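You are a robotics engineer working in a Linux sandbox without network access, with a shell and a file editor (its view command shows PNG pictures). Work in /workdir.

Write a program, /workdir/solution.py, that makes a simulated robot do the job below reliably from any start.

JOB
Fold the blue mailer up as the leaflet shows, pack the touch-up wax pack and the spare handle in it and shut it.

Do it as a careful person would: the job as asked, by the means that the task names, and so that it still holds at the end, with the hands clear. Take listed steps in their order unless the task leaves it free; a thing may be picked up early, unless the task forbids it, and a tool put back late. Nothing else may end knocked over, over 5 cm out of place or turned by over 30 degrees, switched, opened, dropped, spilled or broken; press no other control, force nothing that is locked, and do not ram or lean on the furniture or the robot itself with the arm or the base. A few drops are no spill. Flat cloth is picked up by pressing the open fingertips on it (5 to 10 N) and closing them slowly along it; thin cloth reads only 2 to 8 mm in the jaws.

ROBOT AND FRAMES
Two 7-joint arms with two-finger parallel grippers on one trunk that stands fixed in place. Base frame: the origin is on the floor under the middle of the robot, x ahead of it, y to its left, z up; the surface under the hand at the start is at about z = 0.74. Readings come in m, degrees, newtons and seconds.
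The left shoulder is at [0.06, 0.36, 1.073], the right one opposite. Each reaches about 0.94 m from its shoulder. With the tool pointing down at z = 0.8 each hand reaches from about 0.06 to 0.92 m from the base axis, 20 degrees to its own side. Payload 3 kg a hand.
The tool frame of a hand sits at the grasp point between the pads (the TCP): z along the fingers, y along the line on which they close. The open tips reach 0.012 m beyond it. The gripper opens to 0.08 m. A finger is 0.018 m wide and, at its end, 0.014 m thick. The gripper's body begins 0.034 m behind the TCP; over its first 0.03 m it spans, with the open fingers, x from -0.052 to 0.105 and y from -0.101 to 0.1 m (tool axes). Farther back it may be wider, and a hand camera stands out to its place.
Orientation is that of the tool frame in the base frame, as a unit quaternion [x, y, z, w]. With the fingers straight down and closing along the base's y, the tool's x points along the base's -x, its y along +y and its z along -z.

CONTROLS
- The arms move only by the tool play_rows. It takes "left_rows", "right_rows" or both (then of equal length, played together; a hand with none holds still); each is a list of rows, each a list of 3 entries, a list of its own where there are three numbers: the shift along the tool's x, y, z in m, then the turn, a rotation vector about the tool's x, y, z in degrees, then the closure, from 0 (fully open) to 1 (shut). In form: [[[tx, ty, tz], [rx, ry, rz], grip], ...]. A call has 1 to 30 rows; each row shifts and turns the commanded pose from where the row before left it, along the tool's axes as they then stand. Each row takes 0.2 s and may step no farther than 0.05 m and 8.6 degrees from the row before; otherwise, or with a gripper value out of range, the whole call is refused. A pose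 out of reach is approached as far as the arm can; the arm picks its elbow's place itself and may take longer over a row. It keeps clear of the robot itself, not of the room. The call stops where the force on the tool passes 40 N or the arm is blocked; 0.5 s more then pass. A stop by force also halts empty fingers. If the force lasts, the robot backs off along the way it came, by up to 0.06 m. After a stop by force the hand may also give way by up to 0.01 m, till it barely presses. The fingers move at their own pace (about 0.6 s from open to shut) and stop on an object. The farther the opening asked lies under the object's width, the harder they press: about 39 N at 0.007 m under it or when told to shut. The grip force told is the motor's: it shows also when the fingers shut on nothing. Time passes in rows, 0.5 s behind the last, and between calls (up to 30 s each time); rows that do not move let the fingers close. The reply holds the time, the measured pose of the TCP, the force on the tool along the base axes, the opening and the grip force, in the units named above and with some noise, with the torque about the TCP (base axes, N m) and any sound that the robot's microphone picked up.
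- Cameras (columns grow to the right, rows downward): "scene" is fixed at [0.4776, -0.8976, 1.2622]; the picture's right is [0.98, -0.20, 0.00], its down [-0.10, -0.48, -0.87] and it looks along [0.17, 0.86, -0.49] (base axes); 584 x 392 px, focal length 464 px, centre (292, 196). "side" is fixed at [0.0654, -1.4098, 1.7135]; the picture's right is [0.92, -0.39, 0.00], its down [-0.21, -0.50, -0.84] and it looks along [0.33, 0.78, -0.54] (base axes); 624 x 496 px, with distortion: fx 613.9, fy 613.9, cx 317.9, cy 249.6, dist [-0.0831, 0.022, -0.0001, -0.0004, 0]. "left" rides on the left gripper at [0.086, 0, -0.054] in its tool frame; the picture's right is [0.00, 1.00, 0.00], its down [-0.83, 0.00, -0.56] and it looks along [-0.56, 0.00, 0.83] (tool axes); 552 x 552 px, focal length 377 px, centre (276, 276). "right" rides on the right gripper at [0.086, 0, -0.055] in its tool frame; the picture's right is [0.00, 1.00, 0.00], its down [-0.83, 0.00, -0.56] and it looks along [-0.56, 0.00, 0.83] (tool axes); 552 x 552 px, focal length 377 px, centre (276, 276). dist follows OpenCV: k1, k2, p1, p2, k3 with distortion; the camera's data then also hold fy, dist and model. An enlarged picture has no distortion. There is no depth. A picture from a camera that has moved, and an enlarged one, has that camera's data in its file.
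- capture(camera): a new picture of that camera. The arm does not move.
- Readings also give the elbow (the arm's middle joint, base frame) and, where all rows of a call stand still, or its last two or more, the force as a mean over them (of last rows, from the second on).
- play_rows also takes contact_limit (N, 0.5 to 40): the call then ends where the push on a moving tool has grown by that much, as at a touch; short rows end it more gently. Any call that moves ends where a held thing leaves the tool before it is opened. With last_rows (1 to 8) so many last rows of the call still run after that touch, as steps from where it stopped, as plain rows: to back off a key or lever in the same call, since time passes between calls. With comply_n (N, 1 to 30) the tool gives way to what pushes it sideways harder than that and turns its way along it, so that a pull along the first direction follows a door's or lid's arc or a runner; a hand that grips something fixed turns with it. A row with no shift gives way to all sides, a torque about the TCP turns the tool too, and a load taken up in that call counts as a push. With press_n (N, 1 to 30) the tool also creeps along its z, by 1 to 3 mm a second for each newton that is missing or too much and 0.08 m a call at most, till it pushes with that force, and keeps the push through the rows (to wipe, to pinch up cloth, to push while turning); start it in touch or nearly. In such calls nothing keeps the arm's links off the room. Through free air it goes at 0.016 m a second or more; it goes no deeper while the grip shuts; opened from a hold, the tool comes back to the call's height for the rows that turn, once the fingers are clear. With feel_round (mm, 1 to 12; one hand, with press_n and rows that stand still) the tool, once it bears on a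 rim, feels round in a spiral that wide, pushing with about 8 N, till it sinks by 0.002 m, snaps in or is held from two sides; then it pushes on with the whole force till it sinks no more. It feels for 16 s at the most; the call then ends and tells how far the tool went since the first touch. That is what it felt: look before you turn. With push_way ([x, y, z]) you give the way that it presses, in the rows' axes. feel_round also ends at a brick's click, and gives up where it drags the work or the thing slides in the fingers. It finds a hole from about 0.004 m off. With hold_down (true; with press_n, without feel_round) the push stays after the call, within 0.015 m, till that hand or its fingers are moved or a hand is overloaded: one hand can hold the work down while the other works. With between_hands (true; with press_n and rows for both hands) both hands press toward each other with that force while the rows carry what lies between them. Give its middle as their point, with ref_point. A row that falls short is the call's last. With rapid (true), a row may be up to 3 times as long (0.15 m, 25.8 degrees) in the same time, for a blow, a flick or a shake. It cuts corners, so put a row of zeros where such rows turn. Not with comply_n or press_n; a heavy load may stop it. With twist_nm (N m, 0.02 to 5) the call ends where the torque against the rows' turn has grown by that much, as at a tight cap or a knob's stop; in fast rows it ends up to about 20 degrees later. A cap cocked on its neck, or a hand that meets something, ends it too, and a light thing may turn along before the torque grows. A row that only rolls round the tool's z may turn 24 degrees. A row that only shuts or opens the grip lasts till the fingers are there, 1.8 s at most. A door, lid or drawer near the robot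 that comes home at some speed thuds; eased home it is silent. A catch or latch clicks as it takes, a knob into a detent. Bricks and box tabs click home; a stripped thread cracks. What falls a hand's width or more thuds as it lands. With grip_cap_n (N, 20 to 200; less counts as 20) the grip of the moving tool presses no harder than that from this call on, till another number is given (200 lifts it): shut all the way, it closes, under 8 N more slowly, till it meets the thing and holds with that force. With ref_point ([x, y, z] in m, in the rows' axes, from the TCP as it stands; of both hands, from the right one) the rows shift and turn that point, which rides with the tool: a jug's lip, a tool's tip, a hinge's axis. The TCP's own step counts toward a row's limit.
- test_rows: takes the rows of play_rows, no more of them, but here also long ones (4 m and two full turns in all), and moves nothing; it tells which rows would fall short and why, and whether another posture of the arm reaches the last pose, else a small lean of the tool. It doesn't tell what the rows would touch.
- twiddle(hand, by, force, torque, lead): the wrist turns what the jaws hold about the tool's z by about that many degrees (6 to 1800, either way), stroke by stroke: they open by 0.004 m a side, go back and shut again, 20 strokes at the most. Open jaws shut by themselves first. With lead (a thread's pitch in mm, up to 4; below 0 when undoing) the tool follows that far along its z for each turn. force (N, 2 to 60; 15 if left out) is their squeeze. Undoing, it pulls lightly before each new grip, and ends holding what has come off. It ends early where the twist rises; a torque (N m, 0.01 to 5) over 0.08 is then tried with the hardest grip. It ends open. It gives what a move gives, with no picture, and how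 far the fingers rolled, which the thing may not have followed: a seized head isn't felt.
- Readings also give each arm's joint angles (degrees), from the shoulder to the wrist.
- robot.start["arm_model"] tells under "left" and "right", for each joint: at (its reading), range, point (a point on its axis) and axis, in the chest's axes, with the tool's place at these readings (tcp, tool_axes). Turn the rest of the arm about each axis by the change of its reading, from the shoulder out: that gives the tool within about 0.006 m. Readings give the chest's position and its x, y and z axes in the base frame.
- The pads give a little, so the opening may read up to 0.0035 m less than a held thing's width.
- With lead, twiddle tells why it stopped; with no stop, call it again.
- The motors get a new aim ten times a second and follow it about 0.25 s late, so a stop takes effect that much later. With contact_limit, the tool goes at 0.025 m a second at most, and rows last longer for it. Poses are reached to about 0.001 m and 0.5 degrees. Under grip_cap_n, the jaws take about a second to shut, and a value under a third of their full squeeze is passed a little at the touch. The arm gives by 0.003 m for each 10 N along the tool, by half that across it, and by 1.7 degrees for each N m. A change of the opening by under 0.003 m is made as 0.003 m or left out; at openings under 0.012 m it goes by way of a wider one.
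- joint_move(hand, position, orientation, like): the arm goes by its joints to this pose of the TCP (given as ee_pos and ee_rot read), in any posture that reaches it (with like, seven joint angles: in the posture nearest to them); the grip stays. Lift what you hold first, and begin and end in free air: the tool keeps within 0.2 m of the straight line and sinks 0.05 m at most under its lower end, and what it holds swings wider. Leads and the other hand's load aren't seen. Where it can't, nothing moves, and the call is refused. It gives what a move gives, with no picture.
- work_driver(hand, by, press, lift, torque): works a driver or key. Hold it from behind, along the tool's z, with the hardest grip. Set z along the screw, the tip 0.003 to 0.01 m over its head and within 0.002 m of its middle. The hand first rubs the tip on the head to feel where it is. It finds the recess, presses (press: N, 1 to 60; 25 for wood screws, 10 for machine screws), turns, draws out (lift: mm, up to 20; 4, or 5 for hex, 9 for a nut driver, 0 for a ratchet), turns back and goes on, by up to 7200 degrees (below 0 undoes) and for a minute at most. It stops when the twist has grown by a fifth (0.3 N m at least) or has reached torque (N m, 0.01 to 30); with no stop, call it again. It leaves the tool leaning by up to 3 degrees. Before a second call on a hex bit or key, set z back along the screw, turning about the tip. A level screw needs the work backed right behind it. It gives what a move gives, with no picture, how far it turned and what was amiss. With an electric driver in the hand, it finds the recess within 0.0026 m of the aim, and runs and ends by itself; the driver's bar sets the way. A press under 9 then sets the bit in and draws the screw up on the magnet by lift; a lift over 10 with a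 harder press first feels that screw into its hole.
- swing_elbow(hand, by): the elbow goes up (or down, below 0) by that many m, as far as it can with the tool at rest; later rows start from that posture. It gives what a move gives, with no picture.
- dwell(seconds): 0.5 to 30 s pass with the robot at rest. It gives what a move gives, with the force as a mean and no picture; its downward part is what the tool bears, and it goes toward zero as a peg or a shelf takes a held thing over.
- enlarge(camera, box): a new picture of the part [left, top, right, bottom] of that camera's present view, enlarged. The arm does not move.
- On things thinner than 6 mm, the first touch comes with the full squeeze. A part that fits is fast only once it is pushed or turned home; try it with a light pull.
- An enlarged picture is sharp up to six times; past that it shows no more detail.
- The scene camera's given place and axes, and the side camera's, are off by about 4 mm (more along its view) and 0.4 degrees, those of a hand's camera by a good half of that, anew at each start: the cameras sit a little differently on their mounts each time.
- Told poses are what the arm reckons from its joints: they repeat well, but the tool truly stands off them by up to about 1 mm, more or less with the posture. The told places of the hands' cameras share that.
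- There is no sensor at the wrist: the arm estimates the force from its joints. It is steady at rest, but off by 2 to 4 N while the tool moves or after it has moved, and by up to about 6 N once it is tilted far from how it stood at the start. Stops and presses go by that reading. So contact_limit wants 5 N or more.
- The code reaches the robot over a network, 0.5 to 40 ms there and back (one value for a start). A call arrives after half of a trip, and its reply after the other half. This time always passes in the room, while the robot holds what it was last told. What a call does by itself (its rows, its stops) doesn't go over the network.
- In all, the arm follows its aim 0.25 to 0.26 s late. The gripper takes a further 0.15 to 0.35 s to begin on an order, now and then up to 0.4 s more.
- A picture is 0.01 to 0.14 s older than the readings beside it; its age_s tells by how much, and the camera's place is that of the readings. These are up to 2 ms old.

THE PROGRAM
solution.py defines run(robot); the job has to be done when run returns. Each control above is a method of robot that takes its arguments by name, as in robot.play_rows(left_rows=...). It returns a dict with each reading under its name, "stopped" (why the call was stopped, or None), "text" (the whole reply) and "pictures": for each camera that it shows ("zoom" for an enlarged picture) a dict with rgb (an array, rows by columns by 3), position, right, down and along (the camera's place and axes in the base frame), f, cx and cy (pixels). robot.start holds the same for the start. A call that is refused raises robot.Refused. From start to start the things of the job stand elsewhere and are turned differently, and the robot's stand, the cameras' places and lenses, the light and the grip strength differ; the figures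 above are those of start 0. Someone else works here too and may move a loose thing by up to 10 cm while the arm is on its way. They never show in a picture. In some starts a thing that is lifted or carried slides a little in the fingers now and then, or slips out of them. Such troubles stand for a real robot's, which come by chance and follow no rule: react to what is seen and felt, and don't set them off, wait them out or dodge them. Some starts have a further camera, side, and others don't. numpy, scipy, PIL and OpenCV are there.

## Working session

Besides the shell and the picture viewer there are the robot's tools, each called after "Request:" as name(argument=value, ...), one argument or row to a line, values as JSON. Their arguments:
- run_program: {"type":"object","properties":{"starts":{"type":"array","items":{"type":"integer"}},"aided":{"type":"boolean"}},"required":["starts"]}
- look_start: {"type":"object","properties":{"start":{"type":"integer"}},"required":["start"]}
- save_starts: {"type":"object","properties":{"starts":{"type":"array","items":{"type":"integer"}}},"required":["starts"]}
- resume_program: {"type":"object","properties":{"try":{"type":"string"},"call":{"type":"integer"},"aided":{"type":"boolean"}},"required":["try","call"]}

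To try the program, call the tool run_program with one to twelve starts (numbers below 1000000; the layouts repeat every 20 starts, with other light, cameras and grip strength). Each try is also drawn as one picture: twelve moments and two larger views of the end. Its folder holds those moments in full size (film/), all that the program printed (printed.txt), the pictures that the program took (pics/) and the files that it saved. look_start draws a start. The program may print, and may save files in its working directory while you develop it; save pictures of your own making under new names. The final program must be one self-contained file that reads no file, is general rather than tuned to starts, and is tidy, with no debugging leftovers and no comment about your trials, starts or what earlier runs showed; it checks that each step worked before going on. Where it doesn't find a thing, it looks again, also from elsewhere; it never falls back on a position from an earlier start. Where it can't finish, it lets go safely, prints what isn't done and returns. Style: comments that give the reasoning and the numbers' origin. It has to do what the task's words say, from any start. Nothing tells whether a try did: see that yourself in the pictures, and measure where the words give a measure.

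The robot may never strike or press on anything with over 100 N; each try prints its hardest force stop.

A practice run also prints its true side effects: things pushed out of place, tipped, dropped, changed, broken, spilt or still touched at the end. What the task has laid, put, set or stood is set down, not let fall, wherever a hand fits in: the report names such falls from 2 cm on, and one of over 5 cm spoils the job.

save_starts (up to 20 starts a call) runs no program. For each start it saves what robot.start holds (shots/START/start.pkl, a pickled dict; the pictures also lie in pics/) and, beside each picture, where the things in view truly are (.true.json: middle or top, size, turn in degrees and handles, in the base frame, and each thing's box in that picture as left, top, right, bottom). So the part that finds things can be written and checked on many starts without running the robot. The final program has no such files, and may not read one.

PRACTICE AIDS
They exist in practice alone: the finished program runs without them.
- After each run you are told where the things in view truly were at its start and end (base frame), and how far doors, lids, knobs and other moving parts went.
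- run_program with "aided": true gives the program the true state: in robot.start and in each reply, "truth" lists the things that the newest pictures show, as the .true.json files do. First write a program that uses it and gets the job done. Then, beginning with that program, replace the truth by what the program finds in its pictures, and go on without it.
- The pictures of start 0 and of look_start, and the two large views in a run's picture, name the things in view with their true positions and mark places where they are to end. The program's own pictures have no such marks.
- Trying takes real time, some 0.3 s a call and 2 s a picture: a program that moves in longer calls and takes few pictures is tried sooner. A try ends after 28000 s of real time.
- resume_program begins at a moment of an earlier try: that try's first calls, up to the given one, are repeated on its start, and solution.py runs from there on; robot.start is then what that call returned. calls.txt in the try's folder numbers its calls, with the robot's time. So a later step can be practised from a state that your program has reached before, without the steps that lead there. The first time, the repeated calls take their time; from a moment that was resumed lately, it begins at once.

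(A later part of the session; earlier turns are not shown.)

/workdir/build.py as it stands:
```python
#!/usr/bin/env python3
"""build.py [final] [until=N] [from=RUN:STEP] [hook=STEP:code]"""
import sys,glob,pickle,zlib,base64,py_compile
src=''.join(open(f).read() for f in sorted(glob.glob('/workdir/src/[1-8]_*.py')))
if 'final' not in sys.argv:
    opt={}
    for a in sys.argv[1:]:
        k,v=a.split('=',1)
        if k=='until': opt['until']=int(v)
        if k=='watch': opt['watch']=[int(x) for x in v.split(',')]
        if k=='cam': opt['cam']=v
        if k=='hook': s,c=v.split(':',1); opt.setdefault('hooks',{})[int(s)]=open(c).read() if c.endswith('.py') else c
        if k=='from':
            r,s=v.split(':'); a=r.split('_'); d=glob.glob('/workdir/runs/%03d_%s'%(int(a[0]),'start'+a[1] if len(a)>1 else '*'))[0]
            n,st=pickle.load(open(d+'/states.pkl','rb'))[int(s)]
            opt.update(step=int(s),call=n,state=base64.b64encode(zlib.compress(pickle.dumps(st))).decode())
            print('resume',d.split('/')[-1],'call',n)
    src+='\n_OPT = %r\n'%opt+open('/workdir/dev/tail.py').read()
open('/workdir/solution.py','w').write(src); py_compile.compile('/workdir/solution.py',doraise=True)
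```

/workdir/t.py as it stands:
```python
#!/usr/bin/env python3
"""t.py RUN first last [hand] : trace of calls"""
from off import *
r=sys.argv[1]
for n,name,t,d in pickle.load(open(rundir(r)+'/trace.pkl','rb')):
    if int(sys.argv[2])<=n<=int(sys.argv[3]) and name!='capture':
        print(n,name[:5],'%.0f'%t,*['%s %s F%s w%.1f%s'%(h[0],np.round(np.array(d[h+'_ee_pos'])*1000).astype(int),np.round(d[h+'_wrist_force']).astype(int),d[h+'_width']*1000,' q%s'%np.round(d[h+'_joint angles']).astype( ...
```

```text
truly, parts that move: blue mailer left lid wing turns from 90 (shut) to 0 (open) degrees: 0 at the start, 0 to 162.3 on the way, 93.1 at the end; blue mailer right inner wall turns from 90 (shut) to 0 (open) degrees: 0 at the start, 0 to 111 on the way, 91.4 at the end; blue mailer left back ear turns from 90 (shut) to 0 (open) degrees: 0 at the start, -25.7 to 150.3 on the way, 89.5 at the end; blue mailer tuck flap turns from 90 (shut) to 0 (open) degrees: -0 at the start, -0.8 to 115 on the way, 88.7 at the end; blue mailer lid turns from 90 (shut) to 0 (open) degrees: -0 at the start, -105.6 to 90.9 on the way, 90.9 at the end; blue mailer right wall top turns from 90 (shut) to 0 (open) degrees: 0 at the start, -0.1 to 96 on the way, 87.9 at the end; blue mailer back wall turns from 90 (shut) to 0 (open) degrees: -0 at the start, -0 to 147.3 on the way, 91.2 at the end; blue mailer right outer wall turns from 90 (shut) to 0 (open) degrees: -0 at the start, -0.1 to 90.5 on the way, 89.5 at the end
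The mailer is folded, packed and shut.

start 51: the program ran to its end; ended at 993 s after 578 calls; force stops 0; side effects: none; picture: runs/069_start51/film.png
truly, at the start (base frame, m): blue mailer middle [0.641, -0.158, 0.741], turned 30.0 degrees; touch-up wax pack middle [0.599, -0.393, 0.749], turned -61.0 degrees; blue mailer inside top [0.639, -0.155, 0.743], turned 30.0 degrees; spare handle middle [0.656, 0.279, 0.749], turned 118.0 degrees; blue mailer left front ear middle [0.584, -0.287, 0.741], turned to -0.0 degrees (shut 90.0, open 0.0); blue mailer left inner wall middle [0.475, -0.253, 0.741], turned to -0.0 degrees (shut 90.0, open 0.0); blue mailer left wall top middle [0.504, -0.236, 0.741], turned to -0.0 degrees (shut 90.0, open 0.0); blue mailer left outer wall middle [0.533, -0.219, 0.741], turned to -0.0 degrees (shut 90.0, open 0.0); blue mailer tuck flap middle [0.519, 0.056, 0.741], turned to -0.0 degrees (shut 90.0, open 0.0); blue mailer left lid wing middle [0.467, -0.064, 0.741], turned to 0.0 degrees (shut 90.0, open 0.0); blue mailer left back ear middle [0.501, -0.142, 0.741], turned to 0.0 degrees (shut 90.0, open 0.0); blue mailer front wall middle [0.683, -0.231, 0.741], turned to 0.0 degrees (shut 90.0, open 0.0); blue mailer lid middle [0.558, -0.013, 0.741], turned to -0.0 degrees (shut 90.0, open 0.0); blue mailer back wall middle [0.599, -0.084, 0.741], turned to -0.0 degrees (shut 90.0, open 0.0); blue mailer right lid wing middle [0.649, 0.039, 0.741], turned to 0.0 degrees (shut 90.0, open 0.0); blue mailer right front ear middle [0.781, -0.174, 0.741], turned to -0.0 degrees (shut 90.0, open 0.0)
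truly, at the end (base frame, m): blue mailer middle [0.635, -0.001, 0.741], turned -90.0 degrees; touch-up wax pack middle [0.66, -0.004, 0.752], turned 89.0 degrees; blue mailer inside top [0.639, -0.001, 0.743], turned -90.0 degrees; spare handle middle [0.625, 0.003, 0.752], turned 89.0 degrees; blue mailer right wall top middle [0.635, -0.091, 0.803], turned to 89.0 degrees (shut 90.0, open 0.0); blue mailer left wall top middle [0.634, 0.089, 0.803], turned to 88.3 degrees (shut 90.0, open 0.0); blue mailer right back ear middle [0.665, -0.091, 0.77], turned to 89.5 degrees (shut 90.0, open 0.0); blue mailer left back ear middle [0.664, 0.09, 0.77], turned to 89.5 degrees (shut 90.0, open 0.0); blue mailer right lid wing middle [0.636, -0.082, 0.778], turned to 92.4 degrees (shut 90.0, open 0.0); blue mailer left lid wing middle [0.635, 0.082, 0.778], turned to 89.0 degrees (shut 90.0, open 0.0); blue mailer right outer wall middle [0.635, -0.094, 0.772], turned to 89.5 degrees (shut 90.0, open 0.0); blue mailer right inner wall middle [0.635, -0.087, 0.773], turned to 90.3 degrees (shut 90.0, open 0.0); blue mailer left outer wall middle [0.634, 0.093, 0.772], turned to 89.5 degrees (shut 90.0, open 0.0); blue mailer left inner wall middle [0.634, 0.086, 0.773], turned to 91.0 degrees (shut 90.0, open 0.0); blue mailer right front ear middle [0.605, -0.091, 0.771], turned to 89.5 degrees (shut 90.0, open 0.0); blue mailer lid middle [0.635, -0.001, 0.801], turned to 90.9 degrees (shut 90.0, open 0.0)
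truly, parts that move: blue mailer left front ear turns from 90 (shut) to 0 (open) degrees: -0 at the start, -0.4 to 154.1 on the way, 89.5 at the end; blue mailer left inner wall turns from 90 (shut) to 0 (open) degrees: -0 at the start, -0.2 to 106 on the way, 91 at the end; blue mailer left wall top turns from 90 (shut) to 0 (open) degrees: -0 at the start, -0.2 to 99.4 on the way, 88.3 at the end; blue mailer left outer wall turns from 90 (shut) to 0 (open) degrees: -0 at the start, -1 to 90.4 on the way, 89.5 at the end; blue mailer tuck flap turns from 90 (shut) to 0 (open) degrees: -0 at the start, -1.2 to 118.1 on the way, 88.7 at the end; blue mailer left lid wing turns from 90 (shut) to 0 (open) degrees: 0 at the start, 0 to 154.9 on the way, 89 at the end; blue mailer left back ear turns from 90 (shut) to 0 (open) degrees: 0 at the start, -27.3 to 149.8 on the way, 89.5 at the end; blue mailer front wall turns from 90 (shut) to 0 (open) degrees: 0 at the start, 0 to 134.4 on the way, 89.2 at the end
The mailer is folded, packed and shut.

start 52: the program ran to its end; ended at 1030 s after 621 calls; force stops 0; side effects: none; picture: runs/069_start52/film.png
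truly, at the start (base frame, m): blue mailer middle [0.593, -0.059, 0.741], turned -67.0 degrees; touch-up wax pack middle [0.524, -0.449, 0.749], turned -76.0 degrees; blue mailer inside top [0.597, -0.058, 0.743], turned -67.0 degrees; spare handle middle [0.656, 0.232, 0.749], turned 56.0 degrees; blue mailer left inner wall middle [0.52, 0.117, 0.741], turned to 0.0 degrees (shut 90.0, open 0.0); blue mailer left wall top middle [0.532, 0.087, 0.741], turned to 0.0 degrees (shut 90.0, open 0.0); blue mailer left outer wall middle [0.545, 0.055, 0.741], turned to -0.0 degrees (shut 90.0, open 0.0); blue mailer left front ear middle [0.473, 0.014, 0.741], turned to -0.0 degrees (shut 90.0, open 0.0); blue mailer left back ear middle [0.626, 0.078, 0.741], turned to 0.0 degrees (shut 90.0, open 0.0); blue mailer right inner wall middle [0.666, -0.236, 0.741], turned to 0.0 degrees (shut 90.0, open 0.0); blue mailer right front ear middle [0.56, -0.196, 0.741], turned to -0.0 degrees (shut 90.0, open 0.0); blue mailer right wall top middle [0.654, -0.205, 0.741], turned to 0.0 degrees (shut 90.0, open 0.0); blue mailer left lid wing middle [0.708, 0.102, 0.741], turned to 0.0 degrees (shut 90.0, open 0.0); blue mailer right outer wall middle [0.641, -0.174, 0.741], turned to -0.0 degrees (shut 90.0, open 0.0); blue mailer front wall middle [0.515, -0.091, 0.741], turned to 0.0 degrees (shut 90.0, open 0.0); blue mailer back wall middle [0.671, -0.027, 0.741], turned to -0.0 degrees (shut 90.0, open 0.0)
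truly, at the end (base frame, m): blue mailer middle [0.598, -0.001, 0.741], turned -90.0 degrees; touch-up wax pack middle [0.622, -0.003, 0.752], turned 88.0 degrees; blue mailer inside top [0.602, -0.001, 0.743], turned -90.0 degrees; spare handle middle [0.587, 0.001, 0.752], turned 89.0 degrees; blue mailer right wall top middle [0.597, -0.092, 0.803], turned to 88.3 degrees (shut 90.0, open 0.0); blue mailer left wall top middle [0.599, 0.089, 0.803], turned to 89.2 degrees (shut 90.0, open 0.0); blue mailer right back ear middle [0.627, -0.092, 0.77], turned to 89.5 degrees (shut 90.0, open 0.0); blue mailer left back ear middle [0.628, 0.089, 0.77], turned to 89.5 degrees (shut 90.0, open 0.0); blue mailer right lid wing middle [0.598, -0.083, 0.778], turned to 91.0 degrees (shut 90.0, open 0.0); blue mailer left lid wing middle [0.599, 0.08, 0.778], turned to 90.5 degrees (shut 90.0, open 0.0); blue mailer right outer wall middle [0.597, -0.095, 0.772], turned to 89.5 degrees (shut 90.0, open 0.0); blue mailer left outer wall middle [0.599, 0.092, 0.772], turned to 89.5 degrees (shut 90.0, open 0.0); blue mailer right inner wall middle [0.597, -0.088, 0.773], turned to 91.0 degrees (shut 90.0, open 0.0); blue mailer left inner wall middle [0.599, 0.085, 0.773], turned to 90.2 degrees (shut 90.0, open 0.0); blue mailer right front ear middle [0.567, -0.091, 0.771], turned to 89.5 degrees (shut 90.0, open 0.0); blue mailer left front ear middle [0.568, 0.089, 0.771], turned to 89.5 degrees (shut 90.0, open 0.0)
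truly, parts that move: blue mailer left inner wall turns from 90 (shut) to 0 (open) degrees: 0 at the start, 0 to 105.6 on the way, 90.2 at the end; blue mailer left wall top turns from 90 (shut) to 0 (open) degrees: 0 at the start, -0.2 to 99.6 on the way, 89.2 at the end; blue mailer left outer wall turns from 90 (shut) to 0 (open) degrees: -0 at the start, -0.4 to 90.4 on the way, 89.5 at the end; blue mailer left front ear turns from 90 (shut) to 0 (open) degrees: -0 at the start, -0 to 152.2 on the way, 89.5 at the end; blue mailer left back ear turns from 90 (shut) to 0 (open) degrees: 0 at the start, -27.8 to 149.3 on the way, 89.5 at the end; blue mailer right inner wall turns from 90 (shut) to 0 (open) degrees: 0 at the start, 0 to 107.2 on the way, 91 at the end; blue mailer right front ear turns from 90 (shut) to 0 (open) degrees: -0 at the start, -0 to 154.2 on the way, 89.5 at the end; blue mailer right wall top turns from 90 (shut) to 0 (open) degrees: 0 at the start, 0 to 96.8 on the way, 88.3 at the end
The mailer is folded, packed and shut.

start 53: the program ran to its end; ended at 992 s after 603 calls; force stops 0; side effects: none; picture: runs/069_start53/film.png
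truly, at the start (base frame, m): blue mailer middle [0.615, -0.113, 0.741], turned -167.0 degrees; touch-up wax pack middle [0.705, -0.484, 0.749], turned 38.0 degrees; blue mailer inside top [0.616, -0.117, 0.743], turned -167.0 degrees; spare handle middle [0.554, 0.245, 0.749], turned -91.0 degrees; blue mailer front wall middle [0.596, -0.031, 0.741], turned to 0.0 degrees (shut 90.0, open 0.0); blue mailer right lid wing middle [0.551, -0.3, 0.741], turned to 0.0 degrees (shut 90.0, open 0.0); blue mailer right front ear middle [0.486, -0.057, 0.741], turned to -0.0 degrees (shut 90.0, open 0.0); blue mailer right back ear middle [0.523, -0.219, 0.741], turned to 0.0 degrees (shut 90.0, open 0.0); blue mailer lid middle [0.653, -0.276, 0.741], turned to -0.0 degrees (shut 90.0, open 0.0); blue mailer left front ear middle [0.707, -0.006, 0.741], turned to -0.0 degrees (shut 90.0, open 0.0); blue mailer tuck flap middle [0.671, -0.353, 0.741], turned to -0.0 degrees (shut 90.0, open 0.0); blue mailer back wall middle [0.634, -0.195, 0.741], turned to -0.0 degrees (shut 90.0, open 0.0); blue mailer right outer wall middle [0.494, -0.141, 0.741], turned to -0.0 degrees (shut 90.0, open 0.0); blue mailer right wall top middle [0.462, -0.148, 0.741], turned to -0.0 degrees (shut 90.0, open 0.0); blue mailer right inner wall middle [0.429, -0.156, 0.741], turned to -0.0 degrees (shut 90.0, open 0.0); blue mailer left lid wing middle [0.755, -0.253, 0.741], turned to 0.0 degrees (shut 90.0, open 0.0)
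truly, at the end (base frame, m): blue mailer middle [0.6, -0.001, 0.741], turned -90.0 degrees; touch-up wax pack middle [0.624, -0.003, 0.752], turned 90.0 degrees; blue mailer inside top [0.604, -0.001, 0.743], turned -90.0 degrees; spare handle middle [0.589, 0.002, 0.752], turned 91.0 degrees; blue mailer right wall top middle [0.6, -0.091, 0.803], turned to 88.2 degrees (shut 90.0, open 0.0); blue mailer left wall top middle [0.599, 0.089, 0.803], turned to 88.3 degrees (shut 90.0, open 0.0); blue mailer right back ear middle [0.63, -0.091, 0.77], turned to 89.5 degrees (shut 90.0, open 0.0); blue mailer left back ear middle [0.628, 0.089, 0.77], turned to 89.5 degrees (shut 90.0, open 0.0); blue mailer right lid wing middle [0.601, -0.082, 0.778], turned to 92.3 degrees (shut 90.0, open 0.0); blue mailer left lid wing middle [0.6, 0.08, 0.778], turned to 92.7 degrees (shut 90.0, open 0.0); blue mailer right outer wall middle [0.6, -0.094, 0.772], turned to 89.5 degrees (shut 90.0, open 0.0); blue mailer right inner wall middle [0.6, -0.087, 0.773], turned to 91.1 degrees (shut 90.0, open 0.0); blue mailer left outer wall middle [0.599, 0.093, 0.772], turned to 89.5 degrees (shut 90.0, open 0.0); blue mailer left inner wall middle [0.599, 0.086, 0.773], turned to 91.0 degrees (shut 90.0, open 0.0); blue mailer right front ear middle [0.57, -0.091, 0.771], turned to 89.5 degrees (shut 90.0, open 0.0); blue mailer lid middle [0.6, -0.001, 0.8], turned to 91.3 degrees (shut 90.0, open 0.0)
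truly, parts that move: blue mailer front wall turns from 90 (shut) to 0 (open) degrees: 0 at the start, 0 to 133.1 on the way, 89.2 at the end; blue mailer right lid wing turns from 90 (shut) to 0 (open) degrees: 0 at the start, 0 to 160.9 on the way, 92.3 at the end; blue mailer right front ear turns from 90 (shut) to 0 (open) degrees: -0 at the start, -0 to 153.9 on the way, 89.5 at the end; blue mailer right back ear turns from 90 (shut) to 0 (open) degrees: 0 at the start, -28.1 to 151 on the way, 89.5 at the end; blue mailer lid turns from 90 (shut) to 0 (open) degrees: -0 at the start, -105.8 to 91.3 on the way, 91.3 at the end; blue mailer left front ear turns from 90 (shut) to 0 (open) degrees: -0 at the start, -0 to 154 on the way, 89.5 at the end; blue mailer tuck flap turns from 90 (shut) to 0 (open) degrees: -0 at the start, -3.1 to 115.7 on the way, 88.3 at the end; blue mailer back wall turns from 90 (shut) to 0 (open) degrees: -0 at the start, -0 to 148.4 on the way, 91.2 at the end
The mailer is folded, packed and shut.

start 54: the program ran to its end; ended at 149 s after 107 calls; force stops 0; side effects: none; picture: runs/069_start54/film.png
truly, at the start (base frame, m): blue mailer middle [0.644, -0.04, 0.741], turned -142.0 degrees; touch-up wax pack middle [0.649, -0.34, 0.749], turned 10.0 degrees; blue mailer inside top [0.647, -0.043, 0.743], turned -142.0 degrees; spare handle middle [0.91, 0.211, 0.749], turned 156.0 degrees; blue mailer left front ear middle [0.683, 0.096, 0.741], turned to -0.0 degrees (shut 90.0, open 0.0); blue mailer right lid wing middle [0.664, -0.236, 0.741], turned to 0.0 degrees (shut 90.0, open 0.0); blue mailer front wall middle [0.593, 0.027, 0.741], turned to 0.0 degrees (shut 90.0, open 0.0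); blue mailer right back ear middle [0.605, -0.175, 0.741], turned to 0.0 degrees (shut 90.0, open 0.0); blue mailer left outer wall middle [0.742, 0.036, 0.741], turned to -0.0 degrees (shut 90.0, open 0.0); blue mailer left wall top middle [0.769, 0.057, 0.741], turned to 0.0 degrees (shut 90.0, open 0.0); blue mailer left inner wall middle [0.795, 0.077, 0.741], turned to 0.0 degrees (shut 90.0, open 0.0); blue mailer right inner wall middle [0.493, -0.157, 0.741], turned to 0.0 degrees (shut 90.0, open 0.0); blue mailer right wall top middle [0.519, -0.136, 0.741], turned to 0.0 degrees (shut 90.0, open 0.0); blue mailer right outer wall middle [0.546, -0.116, 0.741], turned to -0.0 degrees (shut 90.0, open 0.0); blue mailer lid middle [0.746, -0.172, 0.741], turned to -0.0 degrees (shut 90.0, open 0.0); blue mailer tuck flap middle [0.795, -0.235, 0.741], turned to -0.0 degrees (shut 90.0, open 0.0)
truly, at the end (base frame, m): blue mailer middle [0.644, -0.04, 0.741], turned -142.0 degrees; touch-up wax pack middle [0.672, -0.411, 0.749], turned 0.0 degrees; blue mailer inside top [0.647, -0.043, 0.743], turned -142.0 degrees; spare handle middle [1.008, 0.213, 0.749], turned 157.0 degrees; blue mailer left front ear middle [0.683, 0.096, 0.741], turned to -0.0 degrees (shut 90.0, open 0.0); blue mailer right lid wing middle [0.664, -0.236, 0.741], turned to 0.0 degrees (shut 90.0, open 0.0); blue mailer front wall middle [0.593, 0.027, 0.741], turned to 0.0 degrees (shut 90.0, open 0.0); blue mailer right back ear middle [0.605, -0.175, 0.741], turned to 0.0 degrees (shut 90.0, open 0.0); blue mailer left outer wall middle [0.742, 0.036, 0.741], turned to -0.0 degrees (shut 90.0, open 0.0); blue mailer left wall top middle [0.769, 0.057, 0.741], turned to 0.0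 degrees (shut 90.0, open 0.0); blue mailer lid middle [0.746, -0.172, 0.741], turned to -0.0 degrees (shut 90.0, open 0.0); blue mailer right inner wall middle [0.493, -0.157, 0.741], turned to 0.0 degrees (shut 90.0, open 0.0); blue mailer left inner wall middle [0.795, 0.077, 0.741], turned to 0.0 degrees (shut 90.0, open 0.0); blue mailer tuck flap middle [0.795, -0.235, 0.741], turned to -0.0 degrees (shut 90.0, open 0.0); blue mailer right wall top middle [0.519, -0.136, 0.741], turned to 0.0 degrees (shut 90.0, open 0.0); blue mailer right outer wall middle [0.546, -0.116, 0.741], turned to -0.0 degrees (shut 90.0, open 0.0)
truly, parts that move: blue mailer left front ear turns from 90 (shut) to 0 (open) degrees: -0 at the start, -0 to -0 on the way, -0 at the end; blue mailer right lid wing turns from 90 (shut) to 0 (open) degrees: 0 at the start, 0 to 0 on the way, 0 at the end; blue mailer front wall turns from 90 (shut) to 0 (open) degrees: 0 at the start, 0 to 0 on the way, 0 at the end; blue mailer right back ear turns from 90 (shut) to 0 (open) degrees: 0 at the start, 0 to 0 on the way, 0 at the end; blue mailer left outer wall turns from 90 (shut) to 0 (open) degrees: -0 at the start, -0 to -0 on the way, -0 at the end; blue mailer left wall top turns from 90 (shut) to 0 (open) degrees: 0 at the start, 0 to 0 on the way, 0 at the end; blue mailer left inner wall turns from 90 (shut) to 0 (open) degrees: 0 at the start, 0 to 0 on the way, 0 at the end; blue mailer right inner wall turns from 90 (shut) to 0 (open) degrees: 0 at the start, 0 to 0 on the way, 0 at the end
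setting the handle aside: the handle is out of reach
setting the handle aside: the handle is out of reach
setting the handle aside: the handle is out of reach
setting the handle aside: the handle is out of reach
setting the handle aside: the handle is out of reach
Not done: setting the handle aside, folding the front wall, starting t

start 55: the program ran to its end; ended at 1002 s after 596 calls; force stops 0; side effects: none; picture: runs/069_start55/film.png
truly, at the start (base frame, m): blue mailer middle [0.694, -0.038, 0.741], turned 135.0 degrees; touch-up wax pack middle [0.878, -0.341, 0.749], turned 117.0 degrees; blue mailer inside top [0.691, -0.04, 0.743], turned 135.0 degrees; spare handle middle [0.771, 0.381, 0.749], turned 7.0 degrees; blue mailer right inner wall middle [0.558, 0.097, 0.741], turned to 0.0 degrees (shut 90.0, open 0.0); blue mailer right front ear middle [0.672, 0.102, 0.741], turned to -0.0 degrees (shut 90.0, open 0.0); blue mailer right wall top middle [0.582, 0.074, 0.741], turned to 0.0 degrees (shut 90.0, open 0.0); blue mailer right outer wall middle [0.606, 0.05, 0.741], turned to -0.0 degrees (shut 90.0, open 0.0); blue mailer right back ear middle [0.555, -0.017, 0.741], turned to 0.0 degrees (shut 90.0, open 0.0); blue mailer front wall middle [0.753, 0.022, 0.741], turned to 0.0 degrees (shut 90.0, open 0.0)
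truly, at the end (base frame, m): blue mailer middle [0.642, -0.001, 0.741], turned -89.0 degrees; touch-up wax pack middle [0.656, -0.002, 0.752], turned -89.0 degrees; blue mailer inside top [0.646, -0.001, 0.743], turned -89.0 degrees; spare handle middle [0.621, 0.001, 0.76], turned 91.0 degrees; blue mailer right wall top middle [0.644, -0.091, 0.803], turned to 87.9 degrees (shut 90.0, open 0.0); blue mailer left wall top middle [0.641, 0.089, 0.803], turned to 88.6 degrees (shut 90.0, open 0.0); blue mailer right back ear middle [0.674, -0.091, 0.77], turned to 89.5 degrees (shut 90.0, open 0.0); blue mailer left back ear middle [0.67, 0.09, 0.77], turned to 89.5 degrees (shut 90.0, open 0.0); blue mailer right lid wing middle [0.645, -0.081, 0.778], turned to 94.5 degrees (shut 90.0, open 0.0); blue mailer right outer wall middle [0.644, -0.095, 0.772], turned to 89.5 degrees (shut 90.0, open 0.0); blue mailer left lid wing middle [0.642, 0.08, 0.778], turned to 91.0 degrees (shut 90.0, open 0.0); blue mailer right inner wall middle [0.644, -0.088, 0.773], turned to 91.4 degrees (shut 90.0, open 0.0); blue mailer left outer wall middle [0.641, 0.092, 0.772], turned to 89.5 degrees (shut 90.0, open 0.0); blue mailer left inner wall middle [0.641, 0.085, 0.773], turned to 90.8 degrees (shut 90.0, open 0.0); blue mailer right front ear middle [0.614, -0.092, 0.771], turned to 89.5 degrees (shut 90.0, open 0.0); blue mailer lid middle [0.643, -0.001, 0.8], turned to 91.3 degrees (shut 90.0, open 0.0)
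truly, parts that move: blue mailer right inner wall turns from 90 (shut) to 0 (open) degrees: 0 at the start, 0 to 107.8 on the way, 91.4 at the end; blue mailer right front ear turns from 90 (shut) to 0 (open) degrees: -0 at the start, -0 to 151.6 on the way, 89.5 at the end; blue mailer right wall top turns from 90 (shut) to 0 (open) degrees: 0 at the start, -0.2 to 98.3 on the way, 87.9 at the end; blue mailer right outer wall turns from 90 (shut) to 0 (open) degrees: -0 at the start, -0.1 to 90.4 on the way, 89.5 at the end; blue mailer right back ear turns from 90 (shut) to 0 (open) degrees: 0 at the start, -27.9 to 154.6 on the way, 89.5 at the end; blue mailer front wall turns from 90 (shut) to 0 (open) degrees: 0 at the start, 0 to 131.1 on the way, 89.2 at the end; blue mailer left lid wing turns from 90 (shut) to 0 (open) degrees: 0 at the start, -0.3 to 158.7 on the way, 91 at the end; blue mailer tuck flap turns from 90 (shut) to 0 (open) degrees: -0 at the start, -3.2 to 116.2 on the way, 88.3 at the end
The mailer is folded, packed and shut.

start 56: the program ran to its end; ended at 1048 s after 637 calls; force stops 0; side effects: none; picture: runs/069_start56/film.png
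truly, at the start (base frame, m): blue mailer middle [0.646, -0.15, 0.741], turned -112.0 degrees; touch-up wax pack middle [0.704, -0.405, 0.749], turned 20.0 degrees; blue mailer inside top [0.65, -0.152, 0.743], turned -112.0 degrees; spare handle middle [0.593, 0.144, 0.749], turned -134.0 degrees; blue mailer left inner wall middle [0.716, 0.028, 0.741], turned to 0.0 degrees (shut 90.0, open 0.0); blue mailer left wall top middle [0.704, -0.003, 0.741], turned to 0.0 degrees (shut 90.0, open 0.0); blue mailer left front ear middle [0.61, -0.014, 0.741], turned to -0.0 degrees (shut 90.0, open 0.0); blue mailer left outer wall middle [0.691, -0.035, 0.741], turned to -0.0 degrees (shut 90.0, open 0.0); blue mailer left back ear middle [0.765, -0.075, 0.741], turned to 0.0 degrees (shut 90.0, open 0.0); blue mailer right inner wall middle [0.576, -0.328, 0.741], turned to 0.0 degrees (shut 90.0, open 0.0); blue mailer right wall top middle [0.588, -0.297, 0.741], turned to 0.0 degrees (shut 90.0, open 0.0); blue mailer front wall middle [0.568, -0.119, 0.741], turned to 0.0 degrees (shut 90.0, open 0.0); blue mailer right outer wall middle [0.601, -0.265, 0.741], turned to -0.0 degrees (shut 90.0, open 0.0); blue mailer right back ear middle [0.682, -0.286, 0.741], turned to 0.0 degrees (shut 90.0, open 0.0); blue mailer right front ear middle [0.527, -0.225, 0.741], turned to -0.0 degrees (shut 90.0, open 0.0); blue mailer left lid wing middle [0.84, -0.114, 0.741], turned to 0.0 degrees (shut 90.0, open 0.0)
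truly, at the end (base frame, m): blue mailer middle [0.64, -0.003, 0.741], turned -89.0 degrees; touch-up wax pack middle [0.667, -0.006, 0.752], turned 88.0 degrees; blue mailer inside top [0.644, -0.003, 0.743], turned -89.0 degrees; spare handle middle [0.631, 0.0, 0.752], turned 88.0 degrees; blue mailer right wall top middle [0.641, -0.093, 0.803], turned to 88.1 degrees (shut 90.0, open 0.0); blue mailer left wall top middle [0.639, 0.087, 0.803], turned to 88.1 degrees (shut 90.0, open 0.0); blue mailer right back ear middle [0.671, -0.093, 0.77], turned to 89.5 degrees (shut 90.0, open 0.0); blue mailer left back ear middle [0.669, 0.087, 0.77], turned to 89.5 degrees (shut 90.0, open 0.0); blue mailer right lid wing middle [0.642, -0.084, 0.778], turned to 91.8 degrees (shut 90.0, open 0.0); blue mailer left lid wing middle [0.64, 0.078, 0.778], turned to 92.5 degrees (shut 90.0, open 0.0); blue mailer right outer wall middle [0.641, -0.097, 0.772], turned to 89.5 degrees (shut 90.0, open 0.0); blue mailer right inner wall middle [0.641, -0.089, 0.773], turned to 91.2 degrees (shut 90.0, open 0.0); blue mailer left outer wall middle [0.639, 0.091, 0.772], turned to 89.5 degrees (shut 90.0, open 0.0); blue mailer left inner wall middle [0.639, 0.083, 0.773], turned to 91.2 degrees (shut 90.0, open 0.0); blue mailer right front ear middle [0.61, -0.093, 0.771], turned to 89.5 degrees (shut 90.0, open 0.0); blue mailer lid middle [0.64, -0.003, 0.8], turned to 91.3 degrees (shut 90.0, open 0.0)
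truly, parts that move: blue mailer left inner wall turns from 90 (shut) to 0 (open) degrees: 0 at the start, 0 to 111.4 on the way, 91.2 at the end; blue mailer left wall top turns from 90 (shut) to 0 (open) degrees: 0 at the start, 0 to 99.4 on the way, 88.1 at the end; blue mailer left front ear turns from 90 (shut) to 0 (open) degrees: -0 at the start, -1.2 to 152 on the way, 89.5 at the end; blue mailer left outer wall turns from 90 (shut) to 0 (open) degrees: -0 at the start, -0 to 90.4 on the way, 89.5 at the end; blue mailer left back ear turns from 90 (shut) to 0 (open) degrees: 0 at the start, -26.9 to 147.7 on the way, 89.5 at the end; blue mailer right inner wall turns from 90 (shut) to 0 (open) degrees: 0 at the start, 0 to 111.7 on the way, 91.2 at the end; blue mailer right wall top turns from 90 (shut) to 0 (open) degrees: 0 at the start, -0.1 to 98 on the way, 88.1 at the end; blue mailer front wall turns from 90 (shut) to 0 (open) degrees: 0 at the start, 0 to 134.9 on the way, 89.2 at the end
The mailer is folded, packed and shut.

start 57: the program ran to its end; ended at 1106 s after 671 calls; force stops 0; side effects: none; picture: runs/069_start57/film.png
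truly, at the start (base frame, m): blue mailer middle [0.561, -0.113, 0.741], turned -79.0 degrees; touch-up wax pack middle [0.794, -0.278, 0.749], turned 121.0 degrees; blue mailer inside top [0.565, -0.112, 0.743], turned -79.0 degrees; spare handle middle [0.777, 0.221, 0.749], turned -84.0 degrees; blue mailer right inner wall middle [0.597, -0.301, 0.741], turned to 0.0 degrees (shut 90.0, open 0.0); blue mailer right wall top middle [0.591, -0.268, 0.741], turned to 0.0 degrees (shut 90.0, open 0.0); blue mailer right outer wall middle [0.585, -0.235, 0.741], turned to -0.0 degrees (shut 90.0, open 0.0); blue mailer left inner wall middle [0.525, 0.074, 0.741], turned to 0.0 degrees (shut 90.0, open 0.0); blue mailer right back ear middle [0.664, -0.209, 0.741], turned to 0.0 degrees (shut 90.0, open 0.0); blue mailer left wall top middle [0.532, 0.042, 0.741], turned to 0.0 degrees (shut 90.0, open 0.0); blue mailer right front ear middle [0.501, -0.241, 0.741], turned to -0.0 degrees (shut 90.0, open 0.0); blue mailer left outer wall middle [0.538, 0.009, 0.741], turned to -0.0 degrees (shut 90.0, open 0.0); blue mailer left front ear middle [0.458, -0.017, 0.741], turned to -0.0 degrees (shut 90.0, open 0.0); blue mailer left back ear middle [0.621, 0.014, 0.741], turned to 0.0 degrees (shut 90.0, open 0.0); blue mailer right lid wing middle [0.746, -0.184, 0.741], turned to 0.0 degrees (shut 90.0, open 0.0); blue mailer back wall middle [0.644, -0.097, 0.741], turned to -0.0 degrees (shut 90.0, open 0.0)
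truly, at the end (base frame, m): blue mailer middle [0.597, -0.002, 0.741], turned -90.0 degrees; touch-up wax pack middle [0.622, -0.005, 0.752], turned -92.0 degrees; blue mailer inside top [0.601, -0.002, 0.743], turned -90.0 degrees; spare handle middle [0.588, 0.0, 0.752], turned 87.0 degrees; blue mailer right wall top middle [0.598, -0.092, 0.803], turned to 88.4 degrees (shut 90.0, open 0.0); blue mailer left wall top middle [0.596, 0.088, 0.803], turned to 88.5 degrees (shut 90.0, open 0.0); blue mailer left back ear middle [0.626, 0.089, 0.77], turned to 89.5 degrees (shut 90.0, open 0.0); blue mailer right back ear middle [0.627, -0.092, 0.77], turned to 89.5 degrees (shut 90.0, open 0.0); blue mailer right lid wing middle [0.598, -0.082, 0.778], turned to 93.8 degrees (shut 90.0, open 0.0); blue mailer left lid wing middle [0.597, 0.079, 0.778], turned to 92.2 degrees (shut 90.0, open 0.0); blue mailer right outer wall middle [0.598, -0.095, 0.772], turned to 89.5 degrees (shut 90.0, open 0.0); blue mailer left outer wall middle [0.596, 0.092, 0.772], turned to 89.5 degrees (shut 90.0, open 0.0); blue mailer right inner wall middle [0.598, -0.088, 0.773], turned to 90.9 degrees (shut 90.0, open 0.0); blue mailer left inner wall middle [0.596, 0.085, 0.773], turned to 90.8 degrees (shut 90.0, open 0.0); blue mailer right front ear middle [0.567, -0.092, 0.771], turned to 89.5 degrees (shut 90.0, open 0.0); blue mailer left front ear middle [0.565, 0.088, 0.771], turned to 89.5 degrees (shut 90.0, open 0.0)
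truly, parts that move: blue mailer right inner wall turns from 90 (shut) to 0 (open) degrees: 0 at the start, 0 to 107.2 on the way, 90.9 at the end; blue mailer right wall top turns from 90 (shut) to 0 (open) degrees: 0 at the start, 0 to 98.7 on the way, 88.4 at the end; blue mailer right outer wall turns from 90 (shut) to 0 (open) degrees: -0 at the start, -0.7 to 90.4 on the way, 89.5 at the end; blue mailer left inner wall turns from 90 (shut) to 0 (open) degrees: 0 at the start, 0 to 111 on the way, 90.8 at the end; blue mailer right back ear turns from 90 (shut) to 0 (open) degrees: 0 at the start, -28.4 to 152.9 on the way, 89.5 at the end; blue mailer left wall top turns from 90 (shut) to 0 (open) degrees: 0 at the start, -0.2 to 99.4 on the way, 88.5 at the end; blue mailer right front ear turns from 90 (shut) to 0 (open) degrees: -0 at the start, -0.9 to 153.2 on the way, 89.5 at the end; blue mailer left outer wall turns from 90 (shut) to 0 (open) degrees: -0 at the start, -0.9 to 90.4 on the way, 89.5 at the end
setting the handle aside: stopped in row 6 (left hand): the held thing
The mailer is folded, packed and shut.

start 58: the program ran to its end; ended at 1069 s after 647 calls; force stops 0; side effects: none; picture: runs/069_start58/film.png
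truly, at the start (base frame, m): blue mailer middle [0.621, -0.169, 0.741], turned -107.0 degrees; touch-up wax pack middle [0.806, -0.45, 0.749], turned 116.0 degrees; blue mailer inside top [0.625, -0.17, 0.743], turned -107.0 degrees; spare handle middle [0.691, 0.171, 0.749], turned -17.0 degrees; blue mailer right inner wall middle [0.567, -0.352, 0.741], turned to 0.0 degrees (shut 90.0, open 0.0); blue mailer right wall top middle [0.576, -0.32, 0.741], turned to 0.0 degrees (shut 90.0, open 0.0); blue mailer right outer wall middle [0.586, -0.288, 0.741], turned to -0.0 degrees (shut 90.0, open 0.0); blue mailer right front ear middle [0.509, -0.254, 0.741], turned to -0.0 degrees (shut 90.0, open 0.0); blue mailer right back ear middle [0.669, -0.302, 0.741], turned to 0.0 degrees (shut 90.0, open 0.0); blue mailer left inner wall middle [0.676, 0.014, 0.741], turned to 0.0 degrees (shut 90.0, open 0.0); blue mailer left wall top middle [0.666, -0.018, 0.741], turned to 0.0 degrees (shut 90.0, open 0.0); blue mailer left front ear middle [0.574, -0.036, 0.741], turned to -0.0 degrees (shut 90.0, open 0.0); blue mailer left outer wall middle [0.657, -0.05, 0.741], turned to -0.0 degrees (shut 90.0, open 0.0); blue mailer front wall middle [0.541, -0.145, 0.741], turned to 0.0 degrees (shut 90.0, open 0.0); blue mailer right lid wing middle [0.753, -0.317, 0.741], turned to 0.0 degrees (shut 90.0, open 0.0); blue mailer back wall middle [0.703, -0.193, 0.741], turned to -0.0 degrees (shut 90.0, open 0.0)
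truly, at the end (base frame, m): blue mailer middle [0.638, -0.002, 0.741], turned -90.0 degrees; touch-up wax pack middle [0.664, -0.005, 0.752], turned -91.0 degrees; blue mailer inside top [0.642, -0.002, 0.743], turned -90.0 degrees; spare handle middle [0.629, -0.001, 0.752], turned 90.0 degrees; blue mailer right wall top middle [0.638, -0.093, 0.803], turned to 88.6 degrees (shut 90.0, open 0.0); blue mailer left wall top middle [0.638, 0.088, 0.803], turned to 88.5 degrees (shut 90.0, open 0.0); blue mailer right back ear middle [0.668, -0.093, 0.77], turned to 89.5 degrees (shut 90.0, open 0.0); blue mailer left back ear middle [0.667, 0.088, 0.77], turned to 89.5 degrees (shut 90.0, open 0.0); blue mailer right lid wing middle [0.639, -0.084, 0.778], turned to 91.8 degrees (shut 90.0, open 0.0); blue mailer left lid wing middle [0.639, 0.079, 0.778], turned to 91.6 degrees (shut 90.0, open 0.0); blue mailer right outer wall middle [0.638, -0.096, 0.772], turned to 89.5 degrees (shut 90.0, open 0.0); blue mailer right inner wall middle [0.638, -0.089, 0.773], turned to 90.7 degrees (shut 90.0, open 0.0); blue mailer left outer wall middle [0.638, 0.091, 0.772], turned to 89.5 degrees (shut 90.0, open 0.0); blue mailer left inner wall middle [0.638, 0.084, 0.773], turned to 90.8 degrees (shut 90.0, open 0.0); blue mailer right front ear middle [0.608, -0.093, 0.771], turned to 89.5 degrees (shut 90.0, open 0.0); blue mailer lid middle [0.638, -0.002, 0.8], turned to 91.3 degrees (shut 90.0, open 0.0)
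truly, parts that move: blue mailer right inner wall turns from 90 (shut) to 0 (open) degrees: 0 at the start, 0 to 110 on the way, 90.7 at the end; blue mailer right wall top turns from 90 (shut) to 0 (open) degrees: 0 at the start, -0.1 to 95.7 on the way, 88.6 at the end; blue mailer right outer wall turns from 90 (shut) to 0 (open) degrees: -0 at the start, -1.2 to 90.5 on the way, 89.5 at the end; blue mailer right front ear turns from 90 (shut) to 0 (open) degrees: -0 at the start, -0.5 to 153 on the way, 89.5 at the end; blue mailer right back ear turns from 90 (shut) to 0 (open) degrees: 0 at the start, -27.8 to 148.5 on the way, 89.5 at the end; blue mailer left inner wall turns from 90 (shut) to 0 (open) degrees: 0 at the start, 0 to 110.8 on the way, 90.8 at the end; blue mailer left wall top turns from 90 (shut) to 0 (open) degrees: 0 at the start, 0 to 99.4 on the way, 88.5 at the end; blue mailer left front ear turns from 90 (shut) to 0 (open) degrees: -0 at the start, -0.5 to 152.5 on the way, 89.5 at the end
packing the wax pack: the jaws missed the wax pack
The mailer is folded, packed and shut.

start 59: the program ran to its end; ended at 994 s after 586 calls; force stops 0; side effects: none; picture: runs/069_start59/film.png
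truly, at the start (base frame, m): blue mailer middle [0.681, -0.153, 0.741], turned 5.0 degrees; touch-up wax pack middle [0.759, -0.361, 0.749], turned -13.0 degrees; blue mailer inside top [0.681, -0.149, 0.743], turned 5.0 degrees; spare handle middle [0.811, 0.333, 0.749], turned 105.0 degrees; blue mailer tuck flap middle [0.658, 0.093, 0.741], turned to -0.0 degrees (shut 90.0, open 0.0); blue mailer lid middle [0.665, 0.014, 0.741], turned to -0.0 degrees (shut 90.0, open 0.0); blue mailer left front ear middle [0.576, -0.246, 0.741], turned to -0.0 degrees (shut 90.0, open 0.0); blue mailer right lid wing middle [0.769, 0.024, 0.741], turned to 0.0 degrees (shut 90.0, open 0.0); blue mailer left lid wing middle [0.561, 0.004, 0.741], turned to 0.0 degrees (shut 90.0, open 0.0); blue mailer front wall middle [0.689, -0.237, 0.741], turned to 0.0 degrees (shut 90.0, open 0.0); blue mailer back wall middle [0.673, -0.068, 0.741], turned to -0.0 degrees (shut 90.0, open 0.0); blue mailer left outer wall middle [0.558, -0.164, 0.741], turned to -0.0 degrees (shut 90.0, open 0.0); blue mailer left wall top middle [0.524, -0.168, 0.741], turned to -0.0 degrees (shut 90.0, open 0.0); blue mailer left inner wall middle [0.491, -0.171, 0.741], turned to -0.0 degrees (shut 90.0, open 0.0); blue mailer right back ear middle [0.786, -0.059, 0.741], turned to 0.0 degrees (shut 90.0, open 0.0); blue mailer left back ear middle [0.56, -0.081, 0.741], turned to 0.0 degrees (shut 90.0, open 0.0)
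truly, at the end (base frame, m): blue mailer middle [0.631, -0.009, 0.741], turned -90.0 degrees; touch-up wax pack middle [0.656, -0.012, 0.752], turned 89.0 degrees; blue mailer inside top [0.635, -0.009, 0.743], turned -90.0 degrees; spare handle middle [0.62, -0.008, 0.752], turned 89.0 degrees; blue mailer right wall top middle [0.631, -0.099, 0.803], turned to 88.3 degrees (shut 90.0, open 0.0); blue mailer left wall top middle [0.632, 0.082, 0.803], turned to 88.6 degrees (shut 90.0, open 0.0); blue mailer right back ear middle [0.66, -0.099, 0.77], turned to 89.5 degrees (shut 90.0, open 0.0); blue mailer left back ear middle [0.662, 0.081, 0.77], turned to 89.5 degrees (shut 90.0, open 0.0); blue mailer right lid wing middle [0.632, -0.091, 0.778], turned to 90.0 degrees (shut 90.0, open 0.0); blue mailer left lid wing middle [0.633, 0.072, 0.778], turned to 92.5 degrees (shut 90.0, open 0.0); blue mailer right outer wall middle [0.631, -0.102, 0.772], turned to 89.5 degrees (shut 90.0, open 0.0); blue mailer left outer wall middle [0.632, 0.085, 0.772], turned to 89.5 degrees (shut 90.0, open 0.0); blue mailer right inner wall middle [0.631, -0.095, 0.773], turned to 91.0 degrees (shut 90.0, open 0.0); blue mailer left inner wall middle [0.632, 0.078, 0.773], turned to 90.7 degrees (shut 90.0, open 0.0); blue mailer left front ear middle [0.602, 0.082, 0.771], turned to 89.5 degrees (shut 90.0, open 0.0); blue mailer right front ear middle [0.6, -0.098, 0.771], turned to 89.5 degrees (shut 90.0, open 0.0)
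truly, parts that move: blue mailer tuck flap turns from 90 (shut) to 0 (open) degrees: -0 at the start, -4 to 114.5 on the way, 88.3 at the end; blue mailer lid turns from 90 (shut) to 0 (open) degrees: -0 at the start, -106 to 91.3 on the way, 91.3 at the end; blue mailer left front ear turns from 90 (shut) to 0 (open) degrees: -0 at the start, -0 to 158.7 on the way, 89.5 at the end; blue mailer right lid wing turns from 90 (shut) to 0 (open) degrees: 0 at the start, 0 to 156.9 on the way, 90 at the end; blue mailer left lid wing turns from 90 (shut) to 0 (open) degrees: 0 at the start, 0 to 160.7 on the way, 92.5 at the end; blue mailer front wall turns from 90 (shut) to 0 (open) degrees: 0 at the start, 0 to 133.8 on the way, 89.2 at the end; blue mailer back wall turns from 90 (shut) to 0 (open) degrees: -0 at the start, -0 to 148.4 on the way, 91.2 at the end; blue mailer left outer wall turns from 90 (shut) to 0 (open) degrees: -0 at the start, -0.7 to 90.4 on the way, 89.5 at the end
The mailer is folded, packed and shut.
```

```bash
cd /workdir; cp -r src src_069; ./S 69 120 | grep -v "row 1 \[" | grep -v "^== 6\|^== 20\|is folded"; ./L 69_54 60 | cut -c1-150 | sed -n '/== 2 /,$p' | head -14; ./t.py 69_49 520 560 left | cut -c1-100 | tail -22
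```

```text
#### 069_start48
== 18 packing the wax pack  #501 t=858 peak=5
PRINT packing the wax pack: stopped in row 14 (right hand): the held thing left the tool; the commanded po
== 19 packing the handle  #571 t=950 peak=3
  STOP #594 stopped in row 13 (left hand): the force on the tool changed by as much as was asked; the  [-1.  -1.9  0.8] 
END #656 t=1081 peak=19 cpu=21
#### 069_start49
  STOP #549 stopped in row 9 (left hand): the force on the tool passed its limit at 40 N (the readings [-1.4 -0.2 -1.6] 
PRINT shutting the lid: stopped in row 9 (left hand): the force on the tool passed its limit at 40 N (the 
END #596 t=995 peak=17 cpu=21
#### 069_start50
END #600 t=1010 peak=21 cpu=19
#### 069_start51
END #578 t=993 peak=16 cpu=19
#### 069_start52
== 3 folding the front wall  #53 t=70 peak=3
END #621 t=1030 peak=15 cpu=20
#### 069_start53
END #603 t=992 peak=16 cpu=19
#### 069_start54
== 2 setting the handle aside  #39 t=51 peak=2
PRINT setting the handle aside: the handle is out of reach
PRINT setting the handle aside: the handle is out of reach
PRINT setting the handle aside: the handle is out of reach
PRINT setting the handle aside: the handle is out of reach
PRINT setting the handle aside: the handle is out of reach
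PRINT Not done: setting the handle aside, folding the front wall, starting the back wall, folding the back
END #107 t=149 peak=3 cpu=7
#### 069_start55
== 19 packing the handle  #507 t=870 peak=4
  STOP #529 stopped in row 13 (left hand): the force on the tool changed by as much as was asked; the  [-0.1 -1.6 -0.2] 
END #596 t=1002 peak=19 cpu=20
#### 069_start56
END #637 t=1048 peak=18 cpu=20
#### 069_start57
== 2 setting the handle aside  #39 t=52 peak=4
PRINT setting the handle aside: stopped in row 6 (left hand): the held thing left the tool; the commanded 
END #671 t=1106 peak=17 cpu=21
#### 069_start58
== 3 folding the front wall  #35 t=50 peak=2
== 18 packing the wax pack  #486 t=834 peak=4
PRINT packing the wax pack: the jaws missed the wax pack
END #647 t=1069 peak=17 cpu=21
#### 069_start59
END #586 t=994 peak=19 cpu=20
== 2 setting the handle aside  #39 t=51 peak=2
  v7 handle 2 (1008.1 212.7 157.1) 0.96 ([1.008, 0.213, 0.749], 157.0)
  v7 handle 3 (1012.3 213.2 169.3) 0.61 ([1.008, 0.213, 0.749], 157.0)
PRINT setting the handle aside: the handle is out of reach
  v8,9,10,11 handle 2 (1007.3 212.8 156.7) 0.88 ([1.008, 0.213, 0.749], 157.0)
  v8,9,10,11 handle 3 (1005.4 205.7 156.4) 0.44 ([1.008, 0.213, 0.749], 157.0)
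PRINT setting the handle aside: the handle is out of reach
  v12,13,14,15 handle 2 (1007.4 213.4 156.7) 0.88 ([1.008, 0.213, 0.749], 157.0)
  v12,13,14,15 handle 3 (1006.4 205.9 155.8) 0.44 ([1.008, 0.213, 0.749], 157.0)
PRINT setting the handle aside: the handle is out of reach
  v16,17,18,19 handle 2 (1007.1 212.8 156.8) 0.88 ([1.008, 0.213, 0.749], 157.0)
  v16,17,18,19 handle 3 (1005.9 205.6 156.0) 0.44 ([1.008, 0.213, 0.749], 157.0)
PRINT setting the handle aside: the handle is out of reach
  v20,21,22,23 handle 2 (1007.1 213.0 156.7) 0.89 ([1.008, 0.213, 0.749], 157.0)
537 play_ 905 l [653 106 809] F[-4  1 13] w65.5
538 dwell 908 l [653 106 809] F[-4  1 13] w65.5
539 play_ 911 l [653 106 809] F[-3  1 12] w65.5
540 play_ 917 l [653 106 809] F[-3  1 13] w65.5
541 play_ 918 l [653 106 809] F[-3  1 12] w65.5
542 joint 919 l [653 106 809] F[-3  0 12] w65.5
543 dwell 920 l [653 106 809] F[-3  1 12] w65.5
545 play_ 922 l [653 106 809] F[-2  1 11] w65.5
546 play_ 925 l [653 106 809] F[-2  1 12] w65.5
547 play_ 926 l [653 106 809] F[-1  1 11] w65.5
548 play_ 929 l [653 106 809] F[-1  1 11] w65.3
549 play_ 931 l [654 105 810] F[-1  0 -2] w65.4
550 play_ 934 l [653 106 808] F[-2  0 -2] w65.5
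551 play_ 935 l [654 106 808] F[-1  0 -2] w65.5
552 play_ 937 l [654 151 863] F[-1 -1 -2] w65.5
553 play_ 938 l [ 655  152 1011] F[-1  0 -1] w65.5
554 play_ 939 l [ 651  149 1005] F[-1  1  0] w65.5
555 play_ 941 l [ 622  166 1057] F[0 1 0] w79.6
556 joint 942 l [ 622  166 1057] F[0 1 0] w79.6
557 play_ 944 l [ 623  166 1057] F[-1  1  0] w79.6
558 dwell 945 l [ 623  167 1057] F[-1  1  1] w79.6
560 dwell 946 l [ 623  167 1057] F[-1  1  1] w79.6
```

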